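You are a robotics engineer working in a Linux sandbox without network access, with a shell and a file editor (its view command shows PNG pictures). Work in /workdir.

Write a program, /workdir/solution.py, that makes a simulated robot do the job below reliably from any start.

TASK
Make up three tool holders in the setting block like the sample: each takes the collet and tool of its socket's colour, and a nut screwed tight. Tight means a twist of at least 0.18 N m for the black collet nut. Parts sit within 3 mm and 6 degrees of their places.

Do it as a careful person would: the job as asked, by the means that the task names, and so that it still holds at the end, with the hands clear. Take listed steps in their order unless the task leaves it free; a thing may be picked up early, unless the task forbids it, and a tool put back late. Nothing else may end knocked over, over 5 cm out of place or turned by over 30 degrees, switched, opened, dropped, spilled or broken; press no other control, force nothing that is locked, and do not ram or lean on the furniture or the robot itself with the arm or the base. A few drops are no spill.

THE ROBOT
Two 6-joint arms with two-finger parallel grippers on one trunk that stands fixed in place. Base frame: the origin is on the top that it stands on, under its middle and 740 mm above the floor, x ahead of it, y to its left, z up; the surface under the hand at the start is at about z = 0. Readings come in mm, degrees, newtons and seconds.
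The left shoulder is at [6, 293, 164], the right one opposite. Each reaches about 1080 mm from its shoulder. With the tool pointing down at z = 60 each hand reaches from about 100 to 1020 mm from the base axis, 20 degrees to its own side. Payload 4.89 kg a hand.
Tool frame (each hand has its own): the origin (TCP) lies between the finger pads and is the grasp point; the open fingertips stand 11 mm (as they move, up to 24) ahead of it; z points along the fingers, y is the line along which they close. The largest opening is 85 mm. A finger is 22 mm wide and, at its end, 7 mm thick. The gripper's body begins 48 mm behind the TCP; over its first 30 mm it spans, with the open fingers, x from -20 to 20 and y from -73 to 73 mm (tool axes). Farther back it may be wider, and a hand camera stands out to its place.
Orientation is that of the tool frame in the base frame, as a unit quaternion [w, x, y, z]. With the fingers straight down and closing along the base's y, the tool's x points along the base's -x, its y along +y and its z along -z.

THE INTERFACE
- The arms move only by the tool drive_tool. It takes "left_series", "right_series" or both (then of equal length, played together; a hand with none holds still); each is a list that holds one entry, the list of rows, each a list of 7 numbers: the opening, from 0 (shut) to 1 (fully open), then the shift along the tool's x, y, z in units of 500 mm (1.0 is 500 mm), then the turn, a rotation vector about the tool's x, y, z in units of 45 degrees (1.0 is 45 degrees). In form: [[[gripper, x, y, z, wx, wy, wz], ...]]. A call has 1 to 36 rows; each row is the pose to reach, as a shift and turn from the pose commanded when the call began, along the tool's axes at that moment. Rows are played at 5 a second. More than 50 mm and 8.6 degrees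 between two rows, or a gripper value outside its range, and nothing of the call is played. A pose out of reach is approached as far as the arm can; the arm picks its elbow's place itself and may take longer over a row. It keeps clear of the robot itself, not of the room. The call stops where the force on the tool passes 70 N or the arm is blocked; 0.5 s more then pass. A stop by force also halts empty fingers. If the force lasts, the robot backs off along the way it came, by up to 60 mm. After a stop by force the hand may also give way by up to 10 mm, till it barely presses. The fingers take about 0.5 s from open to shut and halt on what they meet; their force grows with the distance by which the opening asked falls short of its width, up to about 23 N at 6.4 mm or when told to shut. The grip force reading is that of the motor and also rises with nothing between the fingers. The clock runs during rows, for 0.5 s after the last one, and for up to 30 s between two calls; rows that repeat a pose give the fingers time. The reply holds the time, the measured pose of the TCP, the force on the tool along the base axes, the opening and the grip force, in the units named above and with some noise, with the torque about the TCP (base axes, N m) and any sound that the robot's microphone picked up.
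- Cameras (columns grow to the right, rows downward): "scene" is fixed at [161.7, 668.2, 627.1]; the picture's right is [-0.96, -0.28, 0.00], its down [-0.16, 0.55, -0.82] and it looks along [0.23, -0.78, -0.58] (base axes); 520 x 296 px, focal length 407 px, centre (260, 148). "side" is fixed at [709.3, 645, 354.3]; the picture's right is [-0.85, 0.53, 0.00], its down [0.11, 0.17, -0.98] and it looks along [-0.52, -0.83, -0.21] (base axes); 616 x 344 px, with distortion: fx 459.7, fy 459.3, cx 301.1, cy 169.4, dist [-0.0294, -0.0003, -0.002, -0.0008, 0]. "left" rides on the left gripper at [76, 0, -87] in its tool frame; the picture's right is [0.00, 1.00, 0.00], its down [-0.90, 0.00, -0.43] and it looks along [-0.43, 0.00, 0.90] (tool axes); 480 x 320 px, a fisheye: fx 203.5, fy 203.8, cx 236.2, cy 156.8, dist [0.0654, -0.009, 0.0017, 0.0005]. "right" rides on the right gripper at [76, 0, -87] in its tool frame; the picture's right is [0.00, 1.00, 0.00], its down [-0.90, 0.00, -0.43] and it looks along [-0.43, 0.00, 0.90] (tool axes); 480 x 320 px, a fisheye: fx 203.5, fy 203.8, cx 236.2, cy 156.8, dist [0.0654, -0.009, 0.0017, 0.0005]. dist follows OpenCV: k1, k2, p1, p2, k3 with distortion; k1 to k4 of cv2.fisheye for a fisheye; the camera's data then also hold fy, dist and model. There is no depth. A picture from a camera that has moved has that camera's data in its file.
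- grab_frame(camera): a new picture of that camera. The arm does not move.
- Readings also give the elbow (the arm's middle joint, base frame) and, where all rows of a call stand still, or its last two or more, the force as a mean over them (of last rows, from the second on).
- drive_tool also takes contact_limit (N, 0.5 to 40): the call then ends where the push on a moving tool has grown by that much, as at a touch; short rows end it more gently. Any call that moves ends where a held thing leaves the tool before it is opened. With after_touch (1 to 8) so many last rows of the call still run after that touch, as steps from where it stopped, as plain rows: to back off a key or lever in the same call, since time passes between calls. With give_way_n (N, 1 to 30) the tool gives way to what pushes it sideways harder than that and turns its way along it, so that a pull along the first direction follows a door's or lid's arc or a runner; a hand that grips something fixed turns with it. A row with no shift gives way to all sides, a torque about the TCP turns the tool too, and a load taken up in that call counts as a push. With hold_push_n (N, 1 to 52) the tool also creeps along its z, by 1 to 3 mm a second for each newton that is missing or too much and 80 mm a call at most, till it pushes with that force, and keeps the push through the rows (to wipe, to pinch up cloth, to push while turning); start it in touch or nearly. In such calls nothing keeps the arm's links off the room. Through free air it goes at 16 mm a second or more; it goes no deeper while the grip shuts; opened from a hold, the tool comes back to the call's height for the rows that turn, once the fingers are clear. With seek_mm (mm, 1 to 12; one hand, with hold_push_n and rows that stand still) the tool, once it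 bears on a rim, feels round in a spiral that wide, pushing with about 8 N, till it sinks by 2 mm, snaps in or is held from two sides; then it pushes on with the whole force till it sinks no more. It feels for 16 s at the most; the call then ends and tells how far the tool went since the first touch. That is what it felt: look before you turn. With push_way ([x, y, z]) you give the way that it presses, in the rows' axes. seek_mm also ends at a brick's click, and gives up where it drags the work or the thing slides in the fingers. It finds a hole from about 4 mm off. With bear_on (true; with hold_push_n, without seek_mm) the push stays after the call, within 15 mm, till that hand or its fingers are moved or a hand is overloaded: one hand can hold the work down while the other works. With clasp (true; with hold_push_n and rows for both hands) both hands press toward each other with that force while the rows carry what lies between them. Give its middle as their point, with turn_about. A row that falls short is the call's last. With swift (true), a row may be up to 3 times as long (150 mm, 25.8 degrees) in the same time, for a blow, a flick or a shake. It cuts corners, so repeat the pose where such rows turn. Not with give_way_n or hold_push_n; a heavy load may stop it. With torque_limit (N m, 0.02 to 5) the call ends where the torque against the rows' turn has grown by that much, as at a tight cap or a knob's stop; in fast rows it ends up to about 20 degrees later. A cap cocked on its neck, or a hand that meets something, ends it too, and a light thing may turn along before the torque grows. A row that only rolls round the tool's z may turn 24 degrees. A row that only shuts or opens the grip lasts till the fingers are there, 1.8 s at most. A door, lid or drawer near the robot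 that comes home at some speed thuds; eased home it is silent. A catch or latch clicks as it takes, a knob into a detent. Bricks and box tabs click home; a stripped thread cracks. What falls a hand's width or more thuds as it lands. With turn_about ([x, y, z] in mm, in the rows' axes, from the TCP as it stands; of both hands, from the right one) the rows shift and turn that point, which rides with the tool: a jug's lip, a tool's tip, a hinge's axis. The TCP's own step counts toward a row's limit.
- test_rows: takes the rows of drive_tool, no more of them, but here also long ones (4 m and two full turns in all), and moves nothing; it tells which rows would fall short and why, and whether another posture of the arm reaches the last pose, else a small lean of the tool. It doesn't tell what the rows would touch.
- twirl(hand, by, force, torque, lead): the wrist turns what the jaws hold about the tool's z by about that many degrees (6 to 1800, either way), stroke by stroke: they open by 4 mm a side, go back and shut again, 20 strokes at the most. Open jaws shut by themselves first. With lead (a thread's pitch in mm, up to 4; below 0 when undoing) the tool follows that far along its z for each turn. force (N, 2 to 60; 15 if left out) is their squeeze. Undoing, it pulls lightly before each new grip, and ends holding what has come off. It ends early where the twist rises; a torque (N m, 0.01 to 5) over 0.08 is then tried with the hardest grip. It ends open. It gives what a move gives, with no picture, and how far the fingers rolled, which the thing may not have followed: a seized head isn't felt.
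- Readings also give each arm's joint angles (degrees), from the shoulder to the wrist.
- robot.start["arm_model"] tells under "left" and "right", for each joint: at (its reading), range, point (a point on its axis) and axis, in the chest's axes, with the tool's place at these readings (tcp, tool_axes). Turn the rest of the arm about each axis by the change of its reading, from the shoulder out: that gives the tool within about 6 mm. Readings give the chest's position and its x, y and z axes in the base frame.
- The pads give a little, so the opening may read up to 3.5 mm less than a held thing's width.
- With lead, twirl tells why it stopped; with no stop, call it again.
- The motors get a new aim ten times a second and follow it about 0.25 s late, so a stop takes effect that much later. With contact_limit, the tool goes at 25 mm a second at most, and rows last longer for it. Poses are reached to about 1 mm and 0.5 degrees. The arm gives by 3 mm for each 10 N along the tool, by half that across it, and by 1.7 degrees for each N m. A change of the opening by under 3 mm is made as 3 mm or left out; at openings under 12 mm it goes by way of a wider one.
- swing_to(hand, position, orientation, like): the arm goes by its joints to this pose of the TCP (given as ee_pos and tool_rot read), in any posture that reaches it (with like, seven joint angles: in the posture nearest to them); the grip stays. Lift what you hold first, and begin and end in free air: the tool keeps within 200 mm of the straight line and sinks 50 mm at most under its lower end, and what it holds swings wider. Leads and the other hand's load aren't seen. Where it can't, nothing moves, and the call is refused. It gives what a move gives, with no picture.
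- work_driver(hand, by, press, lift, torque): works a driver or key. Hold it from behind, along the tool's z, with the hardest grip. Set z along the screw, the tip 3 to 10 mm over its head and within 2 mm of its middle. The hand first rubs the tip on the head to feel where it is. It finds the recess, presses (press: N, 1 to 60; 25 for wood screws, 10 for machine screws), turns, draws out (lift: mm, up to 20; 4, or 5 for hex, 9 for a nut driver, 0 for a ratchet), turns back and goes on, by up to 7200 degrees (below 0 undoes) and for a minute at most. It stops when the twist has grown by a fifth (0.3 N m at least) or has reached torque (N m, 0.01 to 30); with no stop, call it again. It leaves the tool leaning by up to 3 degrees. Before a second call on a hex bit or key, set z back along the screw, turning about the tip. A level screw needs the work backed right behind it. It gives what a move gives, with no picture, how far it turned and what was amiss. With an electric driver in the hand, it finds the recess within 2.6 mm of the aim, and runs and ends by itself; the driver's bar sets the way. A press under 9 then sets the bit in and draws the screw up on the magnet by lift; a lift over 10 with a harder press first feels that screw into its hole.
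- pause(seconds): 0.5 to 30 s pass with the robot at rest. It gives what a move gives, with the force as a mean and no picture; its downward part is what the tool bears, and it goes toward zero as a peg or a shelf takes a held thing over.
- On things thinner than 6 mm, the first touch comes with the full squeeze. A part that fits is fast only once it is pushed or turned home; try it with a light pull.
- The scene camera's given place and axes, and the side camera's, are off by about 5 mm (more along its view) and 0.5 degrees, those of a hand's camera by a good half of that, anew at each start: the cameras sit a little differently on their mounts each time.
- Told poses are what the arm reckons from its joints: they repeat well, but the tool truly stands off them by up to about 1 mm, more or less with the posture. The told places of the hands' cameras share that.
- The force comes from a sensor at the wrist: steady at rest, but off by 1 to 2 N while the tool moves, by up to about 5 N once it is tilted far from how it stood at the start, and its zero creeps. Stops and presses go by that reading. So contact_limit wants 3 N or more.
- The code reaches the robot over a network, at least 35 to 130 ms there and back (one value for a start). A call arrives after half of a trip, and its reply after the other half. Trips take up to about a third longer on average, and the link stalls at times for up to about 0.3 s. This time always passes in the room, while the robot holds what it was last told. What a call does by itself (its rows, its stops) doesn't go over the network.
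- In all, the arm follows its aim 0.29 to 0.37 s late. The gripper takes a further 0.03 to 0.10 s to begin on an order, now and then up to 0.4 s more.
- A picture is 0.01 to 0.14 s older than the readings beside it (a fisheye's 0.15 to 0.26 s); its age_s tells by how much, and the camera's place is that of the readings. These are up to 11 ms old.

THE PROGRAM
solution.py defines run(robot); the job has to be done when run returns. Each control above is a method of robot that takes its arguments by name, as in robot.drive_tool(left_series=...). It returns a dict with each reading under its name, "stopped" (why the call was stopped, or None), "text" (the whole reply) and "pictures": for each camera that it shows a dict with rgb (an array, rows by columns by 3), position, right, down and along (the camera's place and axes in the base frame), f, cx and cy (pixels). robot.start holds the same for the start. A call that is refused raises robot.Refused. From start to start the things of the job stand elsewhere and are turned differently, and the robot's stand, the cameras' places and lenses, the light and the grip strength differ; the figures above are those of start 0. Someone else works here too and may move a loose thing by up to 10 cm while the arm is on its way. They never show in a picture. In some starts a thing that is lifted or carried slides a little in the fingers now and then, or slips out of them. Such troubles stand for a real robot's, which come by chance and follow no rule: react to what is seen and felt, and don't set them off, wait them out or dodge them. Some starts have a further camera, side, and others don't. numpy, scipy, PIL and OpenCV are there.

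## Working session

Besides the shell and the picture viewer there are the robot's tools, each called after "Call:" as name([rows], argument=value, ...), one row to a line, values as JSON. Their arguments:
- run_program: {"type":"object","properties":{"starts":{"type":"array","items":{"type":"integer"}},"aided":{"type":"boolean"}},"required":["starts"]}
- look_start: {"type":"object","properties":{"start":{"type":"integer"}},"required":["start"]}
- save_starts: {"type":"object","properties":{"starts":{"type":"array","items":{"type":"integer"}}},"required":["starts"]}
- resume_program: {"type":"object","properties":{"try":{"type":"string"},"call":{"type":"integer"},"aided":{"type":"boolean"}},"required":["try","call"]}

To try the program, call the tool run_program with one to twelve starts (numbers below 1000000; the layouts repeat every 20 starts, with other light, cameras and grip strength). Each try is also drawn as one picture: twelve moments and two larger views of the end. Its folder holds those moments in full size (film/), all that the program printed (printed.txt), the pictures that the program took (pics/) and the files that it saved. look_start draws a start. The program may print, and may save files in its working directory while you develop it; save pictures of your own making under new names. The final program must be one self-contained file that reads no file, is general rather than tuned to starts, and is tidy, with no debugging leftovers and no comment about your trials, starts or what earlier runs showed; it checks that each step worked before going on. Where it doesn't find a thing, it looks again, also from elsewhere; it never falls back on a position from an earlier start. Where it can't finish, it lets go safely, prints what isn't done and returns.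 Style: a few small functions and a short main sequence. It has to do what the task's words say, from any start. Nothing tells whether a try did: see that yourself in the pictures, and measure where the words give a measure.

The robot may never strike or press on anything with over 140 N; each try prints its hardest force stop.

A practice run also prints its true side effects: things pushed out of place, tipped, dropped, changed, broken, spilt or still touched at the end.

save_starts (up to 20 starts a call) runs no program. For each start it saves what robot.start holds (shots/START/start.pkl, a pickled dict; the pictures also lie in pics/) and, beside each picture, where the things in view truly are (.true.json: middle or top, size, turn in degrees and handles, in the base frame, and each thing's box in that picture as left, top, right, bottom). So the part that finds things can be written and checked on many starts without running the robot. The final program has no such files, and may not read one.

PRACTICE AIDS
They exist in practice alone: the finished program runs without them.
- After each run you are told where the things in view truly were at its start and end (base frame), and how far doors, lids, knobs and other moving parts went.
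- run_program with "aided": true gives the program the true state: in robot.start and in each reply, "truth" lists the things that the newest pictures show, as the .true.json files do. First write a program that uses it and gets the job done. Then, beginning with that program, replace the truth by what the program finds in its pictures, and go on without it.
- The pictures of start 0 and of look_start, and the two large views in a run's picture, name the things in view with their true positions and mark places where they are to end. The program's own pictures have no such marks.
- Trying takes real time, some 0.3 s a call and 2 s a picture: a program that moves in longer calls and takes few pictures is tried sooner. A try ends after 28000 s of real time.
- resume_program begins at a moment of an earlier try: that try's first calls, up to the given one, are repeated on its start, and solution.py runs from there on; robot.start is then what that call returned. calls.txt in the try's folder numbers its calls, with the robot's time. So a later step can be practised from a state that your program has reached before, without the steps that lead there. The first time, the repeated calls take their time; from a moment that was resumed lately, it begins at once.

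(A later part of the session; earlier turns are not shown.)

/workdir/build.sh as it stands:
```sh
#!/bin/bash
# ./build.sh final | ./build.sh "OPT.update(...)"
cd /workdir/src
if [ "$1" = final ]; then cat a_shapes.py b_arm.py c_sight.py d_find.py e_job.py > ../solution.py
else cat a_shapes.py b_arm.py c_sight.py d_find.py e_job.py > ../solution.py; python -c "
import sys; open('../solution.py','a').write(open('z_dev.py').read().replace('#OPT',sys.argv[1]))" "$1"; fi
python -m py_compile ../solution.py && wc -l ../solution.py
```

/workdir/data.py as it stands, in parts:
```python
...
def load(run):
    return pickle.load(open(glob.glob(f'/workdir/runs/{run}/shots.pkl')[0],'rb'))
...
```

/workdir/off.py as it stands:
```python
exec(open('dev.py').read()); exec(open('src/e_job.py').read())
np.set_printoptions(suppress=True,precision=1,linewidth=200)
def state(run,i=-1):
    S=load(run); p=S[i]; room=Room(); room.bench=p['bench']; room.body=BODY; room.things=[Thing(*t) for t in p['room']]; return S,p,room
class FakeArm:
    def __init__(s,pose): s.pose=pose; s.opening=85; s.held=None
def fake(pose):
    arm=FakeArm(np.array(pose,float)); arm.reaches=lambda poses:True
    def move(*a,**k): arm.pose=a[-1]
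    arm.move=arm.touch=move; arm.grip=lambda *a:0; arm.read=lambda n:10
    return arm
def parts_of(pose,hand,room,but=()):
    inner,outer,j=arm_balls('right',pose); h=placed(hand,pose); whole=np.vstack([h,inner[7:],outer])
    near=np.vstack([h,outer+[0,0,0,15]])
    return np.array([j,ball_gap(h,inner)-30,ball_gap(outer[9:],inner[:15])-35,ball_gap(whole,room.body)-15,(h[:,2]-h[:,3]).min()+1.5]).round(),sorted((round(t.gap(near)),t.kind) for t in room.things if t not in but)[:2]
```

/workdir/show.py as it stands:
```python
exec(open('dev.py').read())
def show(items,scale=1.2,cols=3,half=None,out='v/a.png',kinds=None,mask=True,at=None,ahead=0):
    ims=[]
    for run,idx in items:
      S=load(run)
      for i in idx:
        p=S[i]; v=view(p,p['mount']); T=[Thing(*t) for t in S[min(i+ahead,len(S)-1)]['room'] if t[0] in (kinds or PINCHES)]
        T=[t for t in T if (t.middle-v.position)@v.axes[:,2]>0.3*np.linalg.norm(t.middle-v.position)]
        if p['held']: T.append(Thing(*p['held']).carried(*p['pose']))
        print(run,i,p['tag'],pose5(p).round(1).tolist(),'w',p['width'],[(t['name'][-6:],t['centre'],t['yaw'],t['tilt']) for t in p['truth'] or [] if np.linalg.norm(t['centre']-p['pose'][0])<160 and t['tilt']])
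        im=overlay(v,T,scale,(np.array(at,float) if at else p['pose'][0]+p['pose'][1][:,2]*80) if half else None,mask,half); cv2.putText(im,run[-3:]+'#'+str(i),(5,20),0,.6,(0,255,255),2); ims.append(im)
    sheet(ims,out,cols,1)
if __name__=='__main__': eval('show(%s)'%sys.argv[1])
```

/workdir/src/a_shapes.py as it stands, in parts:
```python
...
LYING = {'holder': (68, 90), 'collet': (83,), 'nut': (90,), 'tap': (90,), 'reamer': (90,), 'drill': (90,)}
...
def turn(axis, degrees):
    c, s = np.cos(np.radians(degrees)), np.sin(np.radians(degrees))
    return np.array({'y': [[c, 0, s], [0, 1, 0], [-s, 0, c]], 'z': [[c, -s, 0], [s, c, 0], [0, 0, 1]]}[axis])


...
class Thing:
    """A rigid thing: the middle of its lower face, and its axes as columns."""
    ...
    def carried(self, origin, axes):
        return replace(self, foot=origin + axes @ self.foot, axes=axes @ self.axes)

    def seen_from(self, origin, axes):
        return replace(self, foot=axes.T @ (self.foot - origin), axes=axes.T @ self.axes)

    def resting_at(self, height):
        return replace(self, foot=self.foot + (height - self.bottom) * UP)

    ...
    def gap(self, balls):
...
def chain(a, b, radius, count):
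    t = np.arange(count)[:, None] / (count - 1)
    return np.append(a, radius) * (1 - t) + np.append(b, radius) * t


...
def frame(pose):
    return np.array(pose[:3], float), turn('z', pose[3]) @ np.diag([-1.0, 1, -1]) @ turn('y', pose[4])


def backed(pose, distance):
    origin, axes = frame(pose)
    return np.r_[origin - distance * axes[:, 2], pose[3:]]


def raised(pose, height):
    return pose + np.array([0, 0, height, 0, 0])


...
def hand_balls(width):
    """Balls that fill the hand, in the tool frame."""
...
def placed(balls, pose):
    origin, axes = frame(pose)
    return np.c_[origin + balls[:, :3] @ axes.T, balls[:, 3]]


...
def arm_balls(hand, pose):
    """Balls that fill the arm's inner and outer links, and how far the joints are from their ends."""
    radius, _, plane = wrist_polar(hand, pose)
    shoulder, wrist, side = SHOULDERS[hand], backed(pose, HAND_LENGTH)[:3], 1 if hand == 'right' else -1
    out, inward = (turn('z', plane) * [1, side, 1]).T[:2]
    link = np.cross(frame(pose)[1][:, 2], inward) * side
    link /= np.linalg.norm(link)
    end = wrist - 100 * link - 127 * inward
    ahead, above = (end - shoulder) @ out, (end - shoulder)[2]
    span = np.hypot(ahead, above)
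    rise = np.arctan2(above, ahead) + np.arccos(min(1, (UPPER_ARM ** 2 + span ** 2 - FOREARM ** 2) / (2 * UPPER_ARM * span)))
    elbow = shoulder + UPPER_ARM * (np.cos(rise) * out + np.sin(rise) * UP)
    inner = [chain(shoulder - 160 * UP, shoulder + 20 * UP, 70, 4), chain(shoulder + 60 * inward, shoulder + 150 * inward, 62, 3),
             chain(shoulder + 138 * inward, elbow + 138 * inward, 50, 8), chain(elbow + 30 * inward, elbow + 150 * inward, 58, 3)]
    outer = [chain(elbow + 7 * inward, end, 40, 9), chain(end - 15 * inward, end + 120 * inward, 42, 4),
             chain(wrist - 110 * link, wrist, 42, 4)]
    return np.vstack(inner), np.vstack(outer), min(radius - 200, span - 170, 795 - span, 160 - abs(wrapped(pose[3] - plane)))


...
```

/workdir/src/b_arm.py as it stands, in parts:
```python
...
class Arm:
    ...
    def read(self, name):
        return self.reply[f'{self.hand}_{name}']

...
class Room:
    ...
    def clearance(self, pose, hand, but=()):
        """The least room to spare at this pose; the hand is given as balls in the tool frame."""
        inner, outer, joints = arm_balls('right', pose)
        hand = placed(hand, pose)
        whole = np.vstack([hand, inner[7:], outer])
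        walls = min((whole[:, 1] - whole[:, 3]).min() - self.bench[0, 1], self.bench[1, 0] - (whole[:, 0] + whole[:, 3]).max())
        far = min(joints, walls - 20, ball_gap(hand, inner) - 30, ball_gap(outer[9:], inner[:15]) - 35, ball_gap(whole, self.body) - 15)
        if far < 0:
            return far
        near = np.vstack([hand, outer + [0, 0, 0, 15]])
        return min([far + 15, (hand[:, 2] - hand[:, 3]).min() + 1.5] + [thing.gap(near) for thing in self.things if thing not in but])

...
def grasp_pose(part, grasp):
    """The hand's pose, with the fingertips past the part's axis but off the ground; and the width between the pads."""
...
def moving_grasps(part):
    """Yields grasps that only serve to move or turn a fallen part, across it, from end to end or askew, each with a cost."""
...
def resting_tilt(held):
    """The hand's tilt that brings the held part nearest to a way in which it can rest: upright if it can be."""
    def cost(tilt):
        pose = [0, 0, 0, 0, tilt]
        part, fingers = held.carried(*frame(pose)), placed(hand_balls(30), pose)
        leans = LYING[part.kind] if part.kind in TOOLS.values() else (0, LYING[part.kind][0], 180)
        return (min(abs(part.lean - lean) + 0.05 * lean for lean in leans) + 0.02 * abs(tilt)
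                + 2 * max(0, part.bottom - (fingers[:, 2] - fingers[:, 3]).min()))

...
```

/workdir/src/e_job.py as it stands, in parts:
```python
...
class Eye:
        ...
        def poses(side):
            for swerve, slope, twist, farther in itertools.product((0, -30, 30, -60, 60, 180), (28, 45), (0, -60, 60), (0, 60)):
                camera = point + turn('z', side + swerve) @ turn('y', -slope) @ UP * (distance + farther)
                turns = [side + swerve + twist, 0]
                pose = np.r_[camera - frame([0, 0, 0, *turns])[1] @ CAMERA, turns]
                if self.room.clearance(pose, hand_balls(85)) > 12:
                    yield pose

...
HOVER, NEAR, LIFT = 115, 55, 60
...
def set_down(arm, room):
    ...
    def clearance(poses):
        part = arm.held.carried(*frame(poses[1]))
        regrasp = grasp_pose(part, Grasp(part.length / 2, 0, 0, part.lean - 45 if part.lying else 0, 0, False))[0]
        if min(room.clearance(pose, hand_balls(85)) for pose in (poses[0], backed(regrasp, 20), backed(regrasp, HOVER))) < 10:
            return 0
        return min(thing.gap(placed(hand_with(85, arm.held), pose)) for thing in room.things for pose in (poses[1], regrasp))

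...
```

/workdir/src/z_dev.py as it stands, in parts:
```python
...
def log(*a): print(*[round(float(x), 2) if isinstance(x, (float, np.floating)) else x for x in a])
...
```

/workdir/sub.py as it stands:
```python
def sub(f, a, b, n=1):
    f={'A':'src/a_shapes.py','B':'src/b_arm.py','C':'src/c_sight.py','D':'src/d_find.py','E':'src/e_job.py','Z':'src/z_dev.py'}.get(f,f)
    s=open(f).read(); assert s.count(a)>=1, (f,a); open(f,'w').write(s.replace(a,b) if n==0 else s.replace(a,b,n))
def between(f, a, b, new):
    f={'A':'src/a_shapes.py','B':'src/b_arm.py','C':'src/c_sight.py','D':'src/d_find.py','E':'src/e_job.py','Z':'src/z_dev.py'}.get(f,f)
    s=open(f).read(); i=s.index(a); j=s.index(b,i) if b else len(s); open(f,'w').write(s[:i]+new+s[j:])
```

```bash
cd /workdir; grep -v "refit\|new \|FIX" runs/025_start340/log.txt | cut -c1-170 | head -50
```

```text
STOCK #12 13 views, real 352 gone [] missing []
PICK holder [156.9 -120.7 -0.0] lean 0 hd -147 [156.9 -120.7 74.2 300.0 0.0] fits open 45.97 t 110.3 real 18
DROP holder [299.1 -252.9 146.4 -6.2 1.0]
Trying again: dropped on purpose
   inspect #17 True holder [299.1 -252.9 7.1] lean 0 hd -90 m 0.41  [err [-0.9 -0.9 -1.2] true tilt 0 yaw -90.0]
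STOCK #17 3 views, real 0 gone [] missing []
PICK holder [211.1 116.4 0.5] lean 0 hd 59 [211.1 116.4 74.7 315.0 0.0] fits open 45.97 t 145.3 real 3
DROP holder [211.6 116.9 134.2 -45.0 -4.3]
Trying again: dropped on purpose
STOCK #22 3 views, real 4 gone [] missing []
PICK holder [390.6 44.0 7.4] lean 69 hd -22 [453.2 18.2 50.2 -22.4 15.0] MOVING [67.5 5.0 0.0 15.0 0.0] open 46.0 t 198.1 real 9
   STOP the force on the tool changed by as much at [550.8 50.5 80.1 -59.7 -53.1] aim [550.0 50.0 75.4 -60.0 -53.0] F [-1.2 -1.6 -3.4] w 26.7 t 214.9 call 148
   SET DOWN at [550.8 50.5 140.1 -59.7 -53.1]
STOCK #30 3 views, real 6 gone [] missing []
PICK holder [225.3 140.6 19.3] lean 92 hd -49 [273.7 84.5 28.0 -49.2 40.0] fits open 35.95 t 251.1 real 5
   held  [err [-0.1 -1.5 0.5] true tilt 5 yaw 9.0] way [1.3 -7.7 -6.2]
   insert holder [297.1 -170.1 82.8 -80.7 -51.7] call 210
   STOP the force on the tool changed by as much at [296.9 -170.3 89.8 -80.8 -51.7] aim [297.7 -169.8 82.8 -80.7 -51.7] F [-0.7 -1.1 -4.4] w 28.1 t 273.7 call 213
      in False [0.6 -3.9 6.3 1.4 -0.2]
   inspect #37 False holder [299.0 -180.9 14.3] lean 0 hd -166 m 0.3  [err [-1.0 0.1 -0.9] true tilt 0 yaw 16.0]
PICK holder [299.2 -182.0 14.7] lean 0 hd 17 [299.2 -182.0 88.9 255.0 0.0] fits open 45.99 t 327.6 real 3
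   insert holder [298.8 -180.7 83.7 -31.3 -0.2] call 263
   STOP the force on the tool changed by as much at [299.2 -180.6 87.6 -31.7 -0.4] aim [298.3 -180.5 83.7 -31.3 -0.2] F [1.9 -0.2 -4.7] w 28.1 t 348.3 call 266
   STOP it sank and bears again, or is held from at [301.0 -179.7 82.3 -31.1 -0.1] aim [299.2 -180.6 87.6 -31.7 -0.4] F [0.1 -0.7 -2.8] w 28.1 t 354.9 call 267
      in True [2.2 1.0 -1.4 0.2 0.1]
PICK holder [562.6 28.2 6.7] lean 68 hd 115 [535.0 87.8 44.4 294.8 -22.8] fits open 45.99 t 376.9 real 3
DROP holder [567.0 19.7 135.5 -64.6 52.0]
Trying again: dropped on purpose
STOCK #51 3 views, real 5 gone [] missing [('holder', None)]
STOCK #58 10 views, real 8 gone [] missing []
PICK holder [514.6 127.7 73.5] lean 180 hd -98 [514.1 125.7 38.8 255.0 45.0] MOVING [36.8 20.0 255.0 45.0 0.0] open 55.11 t 457.7 real 3
   STOP the force on the tool changed by as much at [549.8 49.9 39.6 -119.8 45.1] aim [550.0 50.0 35.6 -120.0 45.0] F [1.2 0.2 -3.2] w 35.9 t 473.2 call 376
   SET DOWN at [549.8 49.9 99.6 -119.8 45.1]
STOCK #65 2 views, real 1 gone [] missing []
PICK holder [550.9 51.3 73.5] lean 180 hd -121 [556.3 42.0 47.6 300.0 45.0] MOVING [36.8 7.0 300.0 45.0 0.0] open 60.47 t 507.6 real 3
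   STOP the force on the tool changed by as much at [550.4 149.7 48.0 -60.3 45.0] aim [550.0 150.0 43.9 -60.0 45.0] F [1.6 0.4 -2.5] w 44.0 t 523.0 call 429
   SET DOWN at [550.4 149.7 108.0 -60.3 45.0]
STOCK #73 3 views, real 1 gone [] missing []
PICK holder [544.5 158.5 73.5] lean 180 hd -120 [541.6 147.8 47.8 255.0 45.0] MOVING [36.8 7.0 255.0 45.0 0.0] open 57.45 t 560.9 real 3
   STOP the force on the tool changed by as much at [550.3 50.7 47.6 -120.2 45.1] aim [550.0 50.0 43.7 -120.0 45.0] F [1.0 0.3 -2.7] w 41.3 t 576.5 call 478
   SET DOWN at [550.3 50.7 107.6 -120.2 45.1]
STOCK #80 2 views, real 1 gone [] missing []
PICK holder [555.9 60.0 73.5] lean 180 hd -136 [550.5 69.4 47.5 300.0 -45.0] MOVING [36.8 7.0 300.0 -45.0 0.0] open 60.54 t 611.2 real 3
   STOP the force on the tool changed by as much at [550.2 149.6 48.1 -59.8 -45.0] aim [550.0 150.0 44.2 -60.0 -45.0] F [-0.2 -0.8 -3.1] w 44.0 t 627.6 call 531
   SET DOWN at [550.2 149.6 108.1 -59.8 -45.0]
STOCK #88 3 views, real 1 gone [] missing []
PICK holder [554.7 140.1 73.5] lean 180 hd -136 [551.9 129.6 47.6 255.0 45.0] MOVING [36.8 7.0 255.0 45.0 0.0] open 59.84 t 666.1 real 3
   STOP the force on the tool changed by as much at [550.6 49.7 47.6 -120.5 44.8] aim [550.0 50.0 43.8 -120.0 45.0] F [0.7 0.8 -2.4] w 43.5 t 681.7 call 580
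   SET DOWN at [550.6 49.7 107.6 -120.5 44.8]
STOCK #95 2 views, real 1 gone [] missing []
```

```bash
cd /workdir; grep "FIX" runs/025_start321/log.txt | cut -c1-100; grep  "refit" runs/025_start321/log.txt | cut -c1-140 | sed -n 7,16p;  grep -v "refit\|new \|FIX" runs/025_start321/log.txt | cut -c1-170 | sed -n 70,90p; grep -n "blocked" runs/025_start321/calls.txt | cut -c1-400 | head -3; python show.py "[('025_start321',[30,31,32])],scale=1.0,cols=3"
```

```text
FIX 12 [-0.8 -0.6 0.1 0.3 0.0 -0.3] [-135.9 -576.6 734.6 714.7] ['socket/red [198.7 142.2 0.0] lean 
   refit #24 holder [341.5 381.4 0.0] lean 0 hd -34 m 0.71  [err [-0.5 0.4 -0.2] true tilt 0 yaw 148.0] real 0
   refit #30 holder [272.3 29.8 6.2] lean 67 hd 98 m 0.6  [err [-0.6 -0.7 -0.5] true tilt 67 yaw 85.0] real 1
   refit #31 holder [272.1 30.2 6.1] lean 67 hd 98 m 0.86  [err [-0.8 -0.4 -0.4] true tilt 67 yaw 85.0] real 0
   refit #32 holder [272.2 30.1 6.7] lean 67 hd 98 m 0.82  [err [-0.6 -0.4 0.0] true tilt 67 yaw 85.0] real 0
   refit #37 holder [272.3 29.7 6.1] lean 67 hd 98 m 0.6  [err [-0.6 -0.8 -0.6] true tilt 67 yaw 85.0] real 1
   refit #38 holder [272.1 30.2 6.2] lean 66 hd 98 m 0.57  [err [-0.8 -0.5 -0.1] true tilt 67 yaw 85.0] real 1
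   refit #39 holder [271.9 30.3 6.3] lean 66 hd 99 m 0.52  [err [-1.2 -0.4 0.1] true tilt 67 yaw 85.0] real 0
   refit #45 holder [272.3 29.8 6.8] lean 68 hd 99 m 0.58  [err [-0.7 -0.5 -0.3] true tilt 67 yaw 85.0] real 1
   refit #46 holder [272.0 30.4 6.5] lean 67 hd 98 m 0.86  [err [-0.9 -0.2 -0.0] true tilt 67 yaw 85.0] real 0
   refit #47 holder [272.0 30.7 5.8] lean 66 hd 98 m 0.85  [err [-0.7 -0.1 -0.2] true tilt 67 yaw 85.0] real 0
Trying again: the arm was blocked
STOCK #108 3 views, real 2 gone [] missing []
PICK holder [567.3 161.4 5.2] lean 70 hd -58 [601.8 105.6 40.7 -58.3 18.3] fits open 45.99 t 799.8 real 2
   STOP the held thing left the tool; the comman at [193.9 129.8 173.0 68.8 -54.5] aim [194.6 130.8 170.5 68.9 -54.0] F [-1.2 2.3 1.5] w 0.0 t 816.3 call 714
Trying again: the held thing left the tool
   inspect #115 False holder [198.7 142.2 5.4] lean 0 hd -27 m -0.44  [err [-1.3 72.2 -2.8] true tilt 0 yaw 88.0]
STOCK #115 3 views, real 2 gone [] missing [('holder', None)]
STOCK #122 10 views, real 5 gone [] missing []
PICK holder [389.9 144.5 19.4] lean 90 hd -70 [398.8 119.5 36.6 -70.3 0.0] MOVING [26.5 5.0 0.0 0.0 0.0] open 60.4 t 885.7 real 4
   SET DOWN at [550.0 -100.0 90.0 -60.0 -23.0]
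STOCK #130 3 views, real 3 gone [] missing []
PICK holder [541.8 -85.2 6.2] lean 70 hd -63 [571.7 -143.5 42.0 -62.8 18.0] fits open 45.95 t 950.5 real 4
   held  [err [-0.2 1.0 -0.7] true tilt 1 yaw 68.0] way [7.4 -3.0 -6.0]
   insert holder [188.5 146.8 82.1 337.8 -53.3] call 846
   STOP the force on the tool changed by as much at [189.4 147.1 88.4 -22.1 -53.2] aim [188.7 147.1 82.1 -22.2 -53.3] F [-1.3 -1.9 0.3] w 27.9 t 975.1 call 849
   STOP it sank and bears again, or is held from at [189.3 143.9 88.0 -22.1 -53.3] aim [189.4 147.1 88.4 -22.1 -53.2] F [-1.4 0.1 0.4] w 27.9 t 980.2 call 850
      in False [0.8 -2.9 5.9 -359.9 0.1]
   inspect #138 False holder [198.7 142.2 11.9] lean 0 hd -8 m 0.24  [err [-0.3 1.2 -3.4] true tilt 2 yaw 67.0]
PICK holder [198.6 139.9 13.9] lean 0 hd 71 [198.6 139.9 88.1 15.0 0.0] fits open 46.0 t 1018.5 real 4
   insert holder [199.0 142.5 83.4 35.7 -0.2] call 899
   STOP the force on the tool changed by as much at [199.8 142.4 101.6 35.7 -0.4] aim [198.9 142.8 83.4 35.7 -0.2] F [1.8 -2.7 -2.2] w 27.9 t 1037.6 call 902
025_start321 30 look_from [261.4, 75.2, 101.9, -63.0, 0.1] w 84.7 [('holder', [268.0, 64.0, 21.0], 85.0, 67)]
025_start321 31 approach [256.0, 136.7, 151.3, -81.7, -21.9] w 36.7 [('holder', [268.0, 64.0, 21.0], 85.0, 67)]
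025_start321 32 approach [260.1, 115.2, 96.5, -81.7, -21.9] w 36.3 [('holder', [268.0, 64.0, 21.0], 85.0, 67)]
```

View /workdir/v/a.png

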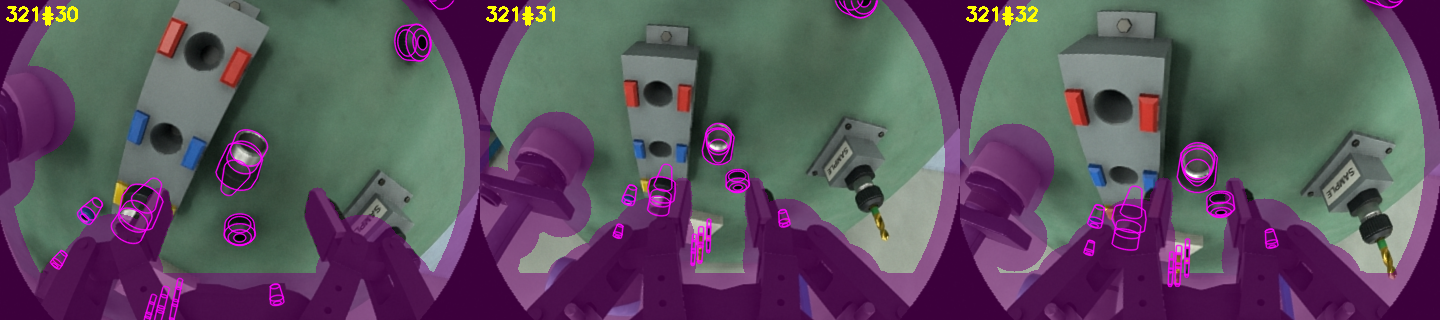

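View /workdir/runs/025_start321/film.png

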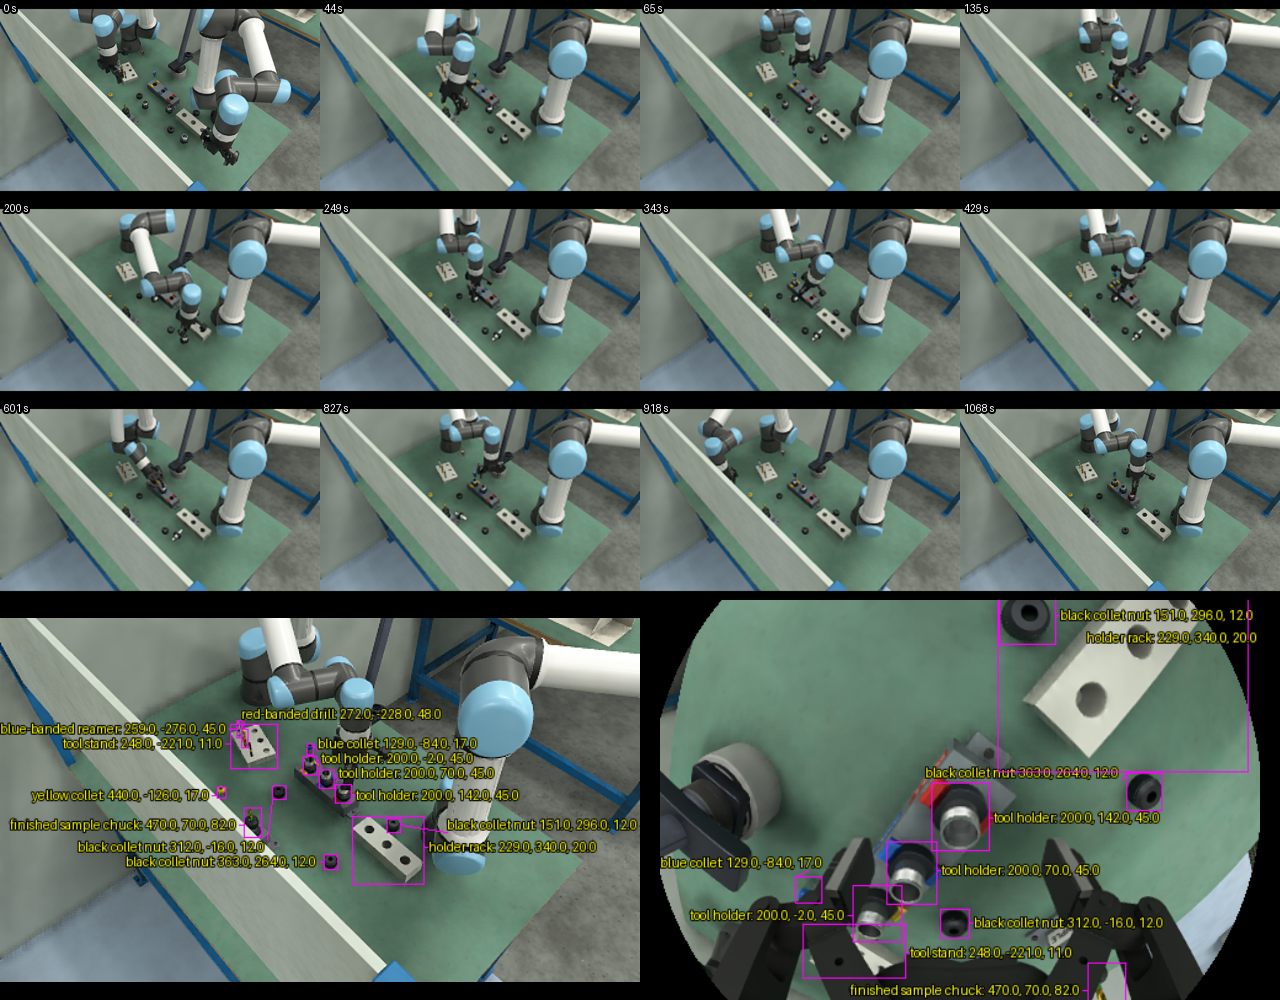

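```bash
cd /workdir; cat > q39.py <<'EOF'
exec(open('off.py').read())
S,p,room=state('025_start321',32)
for pose in ([263.4,99.5,56.9,-81.7,-22.1],[262.9,99.1,57.5,-261.5,22.1],[262.0,100.2,58.6,-82.0,-22.8],[261.9,100.6,59.6,-81.4,-22.8],[262.6,97.0,58.2,-261.2,15.7],[263.4,98.3,52.0,-81.7,-22.7],[261.0,110.2,59.2,-261.5,37.8],[263.2,92.8,45.2,278.2,-15.3]):
    pose=np.array(pose); hb=hand_balls(36); h=placed(hb,pose)
    r=sorted((round(t.gap(h[i:i+1]),1),t.kind,t.colour or '',i) for t in room.things for i in range(len(h)))
    seen={}
    for g,k,c,i in r: seen.setdefault(k+c,(g,hb[i].round(0),h[i,:3].round(0)))
    print(pose,list(seen.items())[:2])
S,p,room=state('025_start321',107)
for pose in ([563.1,166.5,135.2,-59.5,53.3],[558.9,166.1,148.5,-59.6,53.4],[549.5,158.4,206.9,-56.1,52.4]):
    pose=np.array(pose); inner,outer,j=arm_balls('right',pose); print((outer[:,0]+outer[:,3]).max(),outer[np.argmax(outer[:,0]+outer[:,3])],room.bench[1],room.clearance(pose,hand_balls(36)),j)
EOF
python q39.py; grep -n "" runs/025_start321/calls.txt | sed -n '643,648p' | cut -c1-300
```

```text
[263.4  99.5  56.9 -81.7 -22.1] [('holder', (np.float64(3.0), array([  8., -22.,  20.,   4.]), array([242.,  96.,  36.]))), ('socketblue', (np.float64(6.4), array([  8., -22.,  13.,   4.]), array([241.,  98.,  42.])))]
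[ 262.9   99.1   57.5 -261.5   22.1] [('holder', (np.float64(3.5), array([-8., 22., 20.,  4.]), array([241.,  95.,  37.]))), ('socketblue', (np.float64(6.0), array([-8., 22., 13.,  4.]), array([241.,  98.,  43.])))]
[262.  100.2  58.6 -82.  -22.8] [('holder', (np.float64(4.7), array([  8., -22.,  20.,   4.]), array([240.,  96.,  38.]))), ('socketblue', (np.float64(5.3), array([  8., -22.,  20.,   4.]), array([240.,  96.,  38.])))]
[261.9 100.6  59.6 -81.4 -22.8] [('holder', (np.float64(5.0), array([  8., -22.,  20.,   4.]), array([240.,  97.,  39.]))), ('socketblue', (np.float64(5.3), array([  8., -22.,  20.,   4.]), array([240.,  97.,  39.])))]
[ 262.6   97.    58.2 -261.2   15.7] [('holder', (np.float64(4.2), array([-8., 22., 20.,  4.]), array([241.,  96.,  37.]))), ('socketblue', (np.float64(5.6), array([-8., 22., 20.,  4.]), array([241.,  96.,  37.])))]
[263.4  98.3  52.  -81.7 -22.7] [('holder', (np.float64(2.9), array([  0., -22.,  20.,   4.]), array([243.,  88.,  34.]))), ('socketblue', (np.float64(6.2), array([  8., -22.,   7.,   4.]), array([241.,  99.,  43.])))]
[ 261.   110.2   59.2 -261.5   37.8] [('socketblue', (np.float64(5.2), array([-8., 22., 20.,  4.]), array([240., 101.,  39.]))), ('socketred', (np.float64(5.3), array([-8., 22., 13.,  4.]), array([240., 105.,  44.])))]
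[263.2  92.8  45.2 278.2 -15.3] [('socketblue', (np.float64(3.3), array([  0., -24.,   1.,   6.]), array([239.,  89.,  44.]))), ('holder', (np.float64(3.6), array([ -8., -22.,  20.,   4.]), array([243.,  77.,  28.])))]
703.5775193017798 [661.6  -0.7 279.8  42. ] [734.6 714.7] 26.00451837794037 76.15149168581647
699.2131652273165 [657.2  -1.5 292.8  42. ] [734.6 714.7] 30.368872452403707 75.9651209541878
698.4387529813422 [656.4  -0.7 354.6  42. ] [734.6 714.7] 31.14328469837801 79.38642892614173
643:643 756.9 s drive_tool
644:644 757.9 s drive_tool
645:645 759.0 s drive_tool
646:646 760.0 s drive_tool
647:647 761.1 s drive_tool
648:648 762.3 s drive_tool
```

```bash
cd /workdir; python - <<'EOF'
import glob,re,numpy as np
R=[]
for f in sorted(glob.glob('runs/02[345]*/log.txt')):
    for l in open(f):
        if l.startswith('FIX'):
            b=np.array(re.findall(r'\[(.*?)\]',l)[1].split(),float); s=re.search(r'socket/blue \[(.*?)\]',l); s=np.round(np.array(s[1].split(),float)[:2],-1)
            R.append((*s,*(b-np.r_[s,s]).round()))
for r in sorted(R): print(*map(int,r),end=' | ')
EOF
grep -l "blocked" runs/0[12]*/log.txt; python show.py "[('025_start321',[0,1,5,6])],scale=1.0,cols=2" >/dev/null
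```

```text
200 -80 -341 -654 528 646 | 200 -80 -340 -645 524 642 | 200 70 -342 -646 521 641 | 200 70 -336 -647 535 645 | 250 -180 -342 -638 529 653 | 250 -180 -338 -642 520 641 | 250 -130 -342 -664 527 646 | 250 -130 -341 -650 519 642 | 300 -180 -346 -650 527 659 | 300 -180 -346 -645 519 648 | 300 -180 -342 -646 523 645 | 300 -180 -342 -644 523 649 | 300 -180 -342 -642 517 646 | 300 -180 -340 -647 521 644 | 300 -180 -339 -648 520 642 | 300 -180 -339 -642 522 645 | 300 -130 -347 -645 518 647 | 300 -130 -346 -652 514 643 | 300 -130 -345 -651 522 651 | 300 -130 -345 -644 524 655 | 300 -130 -344 -650 518 643 | 300 -130 -344 -643 518 647 | 300 -130 -343 -648 524 650 | 300 -130 -342 -646 523 646 | 300 -130 -342 -646 524 651 | 300 -130 -341 -652 523 642 | 300 -130 -341 -651 524 646 | 300 -130 -340 -636 522 651 | 300 -80 -346 -649 519 648 | 300 -30 -347 -650 520 652 | 300 -30 -341 -645 520 645 | 300 -30 -340 -645 522 646 | runs/023_start291/log.txt
runs/023_start293/log.txt
runs/025_start321/log.txt
```

View /workdir/v/a.png

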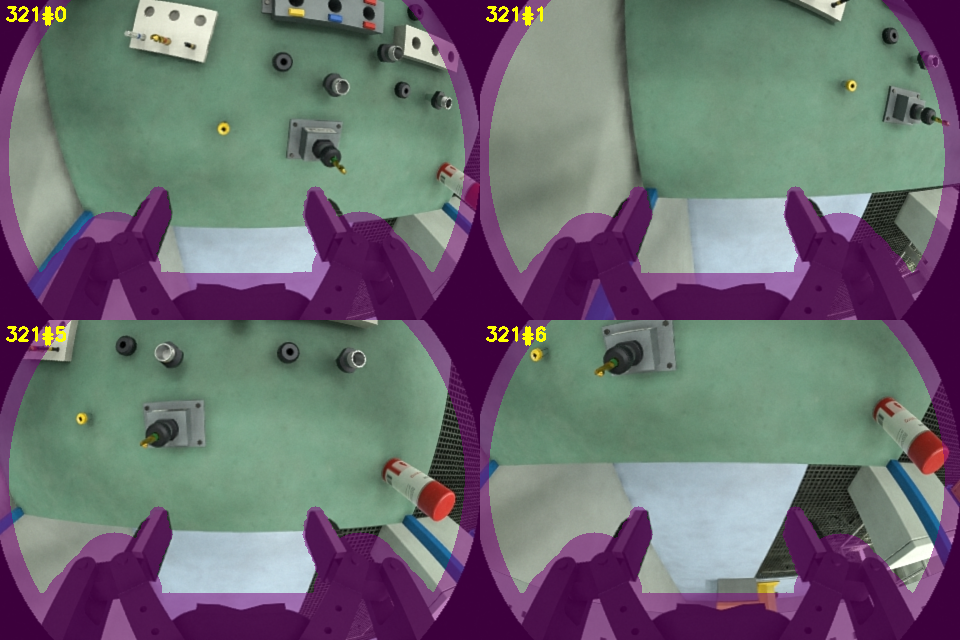

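View /workdir/start0/pics/000_side.png

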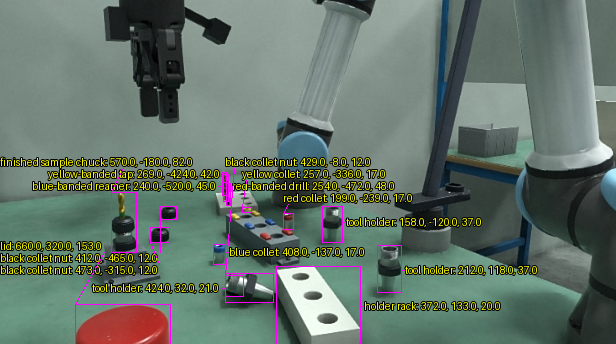

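```bash
cd /workdir; grep -h "blocked\|^FIX" runs/023_start29[13]/log.txt | cut -c1-150
```

```text
FIX 11 [3.9 0.9 -0.7 0.0 0.1 -0.2] [-40.2 -826.8 820.8 463.7] ['socket/red [299.7 -107.9 0.0] lean 0 hd -90', 'socket/blue [299.9 -179.9 0.0] lean 0 h
   STOP the arm was blocked (forearm on somethin at [501.9 -343.8 45.8 -60.0 -45.2] aim [500.0 -350.0 26.6 -60.0 -45.0] F [-0.2 0.4 -2.6] w 37.7 t 951
FIX 11 [-0.3 0.9 2.7 0.1 -0.2 0.1] [-45.2 -774.2 824.1 524.9] ['socket/red [299.4 -58.3 0.0] lean 0 hd -90', 'socket/blue [299.5 -130.3 0.0] lean 0 hd
   STOP the arm was blocked (forearm on somethin at [501.9 -291.9 63.2 -240.1 55.9] aim [500.0 -300.0 24.9 -240.0 56.0] F [2.3 3.7 0.8] w 36.8 t 663.2
```

View /workdir/start0/pics/000_scene.png

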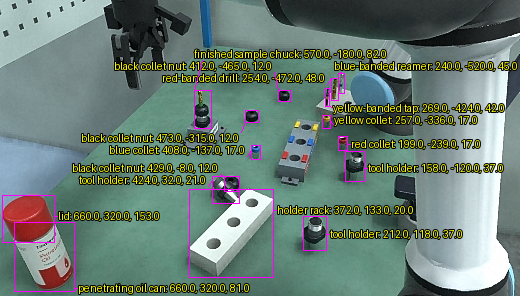

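```bash
cd /workdir; cat > q39.py <<'EOF'
exec(open('off.py').read())
for run,t,pose in (('023_start291',951,[501.9,-343.8,45.8,-60.0,-45.2]),('023_start293',663,[501.9,-291.9,63.2,-240.1,55.9])):
    S=load(run); i=max(i for i,p in enumerate(S) if p['clock']<t); S,p,room=state(run,i); pose=np.array(pose)
    inner,outer,j=arm_balls('right',pose); print(run,parts_of(pose,hand_balls(36),room)); print(outer.round(0)[[0,4,8,9,12,13,16]]); 
    print([(x['name'],np.array(x['centre']).round().tolist()) for x in S[0]['truth'] if any(k in x['name'] for k in ('sample','stand','drill','tap','ream'))])
    print([(t.kind,t.foot.round().tolist(),round(t.gap(outer)),round(t.gap(inner))) for t in room.things if min(t.gap(outer),t.gap(inner))<60])
EOF
python q39.py; grep -B3 -A3 "blocked (" runs/023_start29[13]/log.txt | cut -c1-200
```

```text
023_start291 (array([ 86., 235., 135., 191.,  24.]), [(3, 'tap'), (30, 'nut')])
[[ 218. -374.  556.   40.]
 [ 285. -358.  373.   40.]
 [ 353. -341.  189.   40.]
 [ 356. -356.  189.   42.]
 [ 324. -225.  189.   42.]
 [ 313. -220.  186.   42.]
 [ 416. -195.  216.   42.]]
[('red-banded drill', [338.0, -468.0, 48.0]), ('blue-banded reamer', [348.0, -517.0, 45.0]), ('yellow-banded tap', [328.0, -419.0, 42.0]), ('finished sample chuck', [570.0, -180.0, 82.0])]
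[('collet', [300.0, -252.0, 60.0], 55, 210), ('collet', [300.0, -180.0, 60.0], 58, 227), ('tap', [300.0, -252.0, 60.0], 18, 209)]
023_start293 (array([ 64., 263., 160., 189.,  43.]), [(-6, 'reamer'), (1, 'tap')])
[[ 226. -337.  546.   40.]
 [ 295. -306.  366.   40.]
 [ 364. -275.  185.   40.]
 [ 370. -288.  185.   42.]
 [ 315. -165.  185.   42.]
 [ 303. -163.  183.   42.]
 [ 402. -118.  199.   42.]]
[('red-banded drill', [313.0, -435.0, 48.0]), ('blue-banded reamer', [300.0, -483.0, 45.0]), ('yellow-banded tap', [326.0, -386.0, 42.0]), ('finished sample chuck', [570.0, -130.0, 82.0])]
[('collet', [300.0, -202.0, 60.0], 54, 243), ('collet', [299.0, -130.0, 60.0], 52, 273), ('tap', [300.0, -202.0, 60.0], 16, 240), ('nut', [300.0, -202.0, 78.0], 43, 235), ('reamer', [299.0, -130.0, 60.0], 9, 261)]
runs/023_start291/log.txt-PICK nut [448.9 -300.4 23.0] lean 180 hd 180 [461.6 -300.4 29.7 0.0 45.0] MOVING [6.0 5.0 0.0 45.0 0.0] open 54.4 t 930.7 real 11
runs/023_start291/log.txt-   refit #117 nut [448.8 -300.3 23.0] lean 180 hd 180 m 0.51  [err [-0.2 -0.3 -0.5] true tilt 180 yaw 31.0] real 0
runs/023_start291/log.txt-   refit #118 nut [448.8 -300.1 23.0] lean 180 hd 180 m 0.47  [err [-0.2 -0.1 -0.5] true tilt 180 yaw 31.0] real 0
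runs/023_start291/log.txt:   STOP the arm was blocked (forearm on somethin at [501.9 -343.8 45.8 -60.0 -45.2] aim [500.0 -350.0 26.6 -60.0 -45.0] F [-0.2 0.4 -2.6] w 37.7 t 951.4 call 679
runs/023_start291/log.txt-   SET DOWN at [501.9 -343.8 105.8 -60.0 -45.2]
runs/023_start291/log.txt-STOCK #121 3 views, real 1 gone [] missing []
runs/023_start291/log.txt-     new nut [533.4 -380.7 21.4] lean 180 hd 180 0.58
--
runs/023_start293/log.txt-PICK nut [219.0 -106.8 23.0] lean 180 hd 180 [210.0 -106.8 32.6 0.0 -30.0] MOVING [6.0 5.0 0.0 -30.0 0.0] open 54.4 t 640.6 real 10
runs/023_start293/log.txt-   refit #76 nut [219.0 -106.8 23.0] lean 180 hd 180 m 0.58  [err [-1.0 -0.8 -0.5] true tilt 180 yaw -78.0] real 0
runs/023_start293/log.txt-   refit #77 nut [218.9 -106.9 23.0] lean 180 hd 180 m 0.42  [err [-1.1 -0.9 -0.5] true tilt 180 yaw -78.0] real 1
runs/023_start293/log.txt:   STOP the arm was blocked (forearm on somethin at [501.9 -291.9 63.2 -240.1 55.9] aim [500.0 -300.0 24.9 -240.0 56.0] F [2.3 3.7 0.8] w 36.8 t 663.2 call 485
runs/023_start293/log.txt-   SET DOWN at [501.9 -291.9 123.2 -240.1 55.9]
runs/023_start293/log.txt-STOCK #80 3 views, real 1 gone [] missing []
runs/023_start293/log.txt-     new nut [523.8 -341.8 19.2] lean 90 hd -17 0.63
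```

```bash
cd /workdir; cat > /tmp/p4.py <<'EOF'
exec(open('sub.py').read())
sub('A','chain(wrist - 110 * link, wrist, 42, 4)','chain(wrist - 125 * link, wrist, 42, 4)')
sub('B',"self.bench[1, 0] - (whole[:, 0] + whole[:, 3]).max())","self.bench[1, 0] - 30 - (whole[:, 0] + whole[:, 3]).max())")
sub('B','outer + [0, 0, 0, 15]','outer + [0, 0, 0, 22]')
sub('B',"(0, LYING[part.kind][0], 180)","(0, *LYING[part.kind], 180)")
sub('B',"+ 0.05 * lean for","+ 0.15 * lean for")
sub('E',"for pose in (poses[0], backed(regrasp, 20), backed(regrasp, HOVER))) < 10:","for pose in (poses[0], raised(poses[1], 10), backed(regrasp, 20), backed(regrasp, HOVER))) < 10:")
EOF
python /tmp/p4.py; cat > q40.py <<'EOF'
exec(open('off.py').read())
for kind in ('holder','nut','collet'):
    part=Thing(kind,np.array([400.,0,0]),turn('y',180),'red' if kind=='collet' else None).resting_at(0)
    G=sorted(moving_grasps(part),key=lambda x:x[0]); seen=set()
    for c,g in G:
        key=(round(g.height),g.depth,abs(g.tilt))
        if key in seen: continue
        seen.add(key)
        pose,w=grasp_pose(part,g); held=part.seen_from(*frame(pose)); t=resting_tilt(held); p=held.carried(*frame([0,0,0,0,t])); f=placed(hand_balls(30),[0,0,0,0,t])
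        print(kind,round(c,1),key,'w',round(w),'-> tilt',t,'lean',round(p.lean),'finger over bottom',round((f[:,2]-f[:,3]).min()-p.bottom))
        if len(seen)>4: break
EOF
python q40.py
```

```text
holder 5.2 (37, 7, 45) w 35 -> tilt -45 lean 90 finger over bottom 9
holder 5.2 (37, 20, 45) w 35 -> tilt -45 lean 90 finger over bottom 0
holder 6.2 (37, 7, 60) w 35 -> tilt -52 lean 68 finger over bottom 4
holder 6.2 (37, 20, 60) w 35 -> tilt -50 lean 70 finger over bottom 0
holder 6.3 (26, 5, 45) w 35 -> tilt -45 lean 90 finger over bottom 10
nut 5.2 (12, 7, 45) w 36 -> tilt -45 lean 90 finger over bottom 6
nut 5.2 (12, 20, 45) w 36 -> tilt -45 lean 90 finger over bottom -3
nut 5.4 (10, 5, 45) w 36 -> tilt -45 lean 90 finger over bottom 7
nut 5.4 (13, 5, 45) w 36 -> tilt -45 lean 90 finger over bottom 7
nut 5.8 (6, 5, 45) w 36 -> tilt -45 lean 90 finger over bottom 7
collet 5.2 (16, 7, 45) w 22 -> tilt -50 lean 85 finger over bottom -2
collet 5.2 (16, 20, 45) w 22 -> tilt 45 lean 180 finger over bottom 2
collet 5.6 (13, 5, 45) w 21 -> tilt -50 lean 85 finger over bottom -1
collet 5.6 (20, 5, 45) w 22 -> tilt -50 lean 85 finger over bottom 0
collet 6.2 (16, 7, 60) w 22 -> tilt -37 lean 83 finger over bottom -1
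```

```bash
cd /workdir; ./build.sh "OPT.update(twirl=True)"
```

```text
1371 ../solution.py
```

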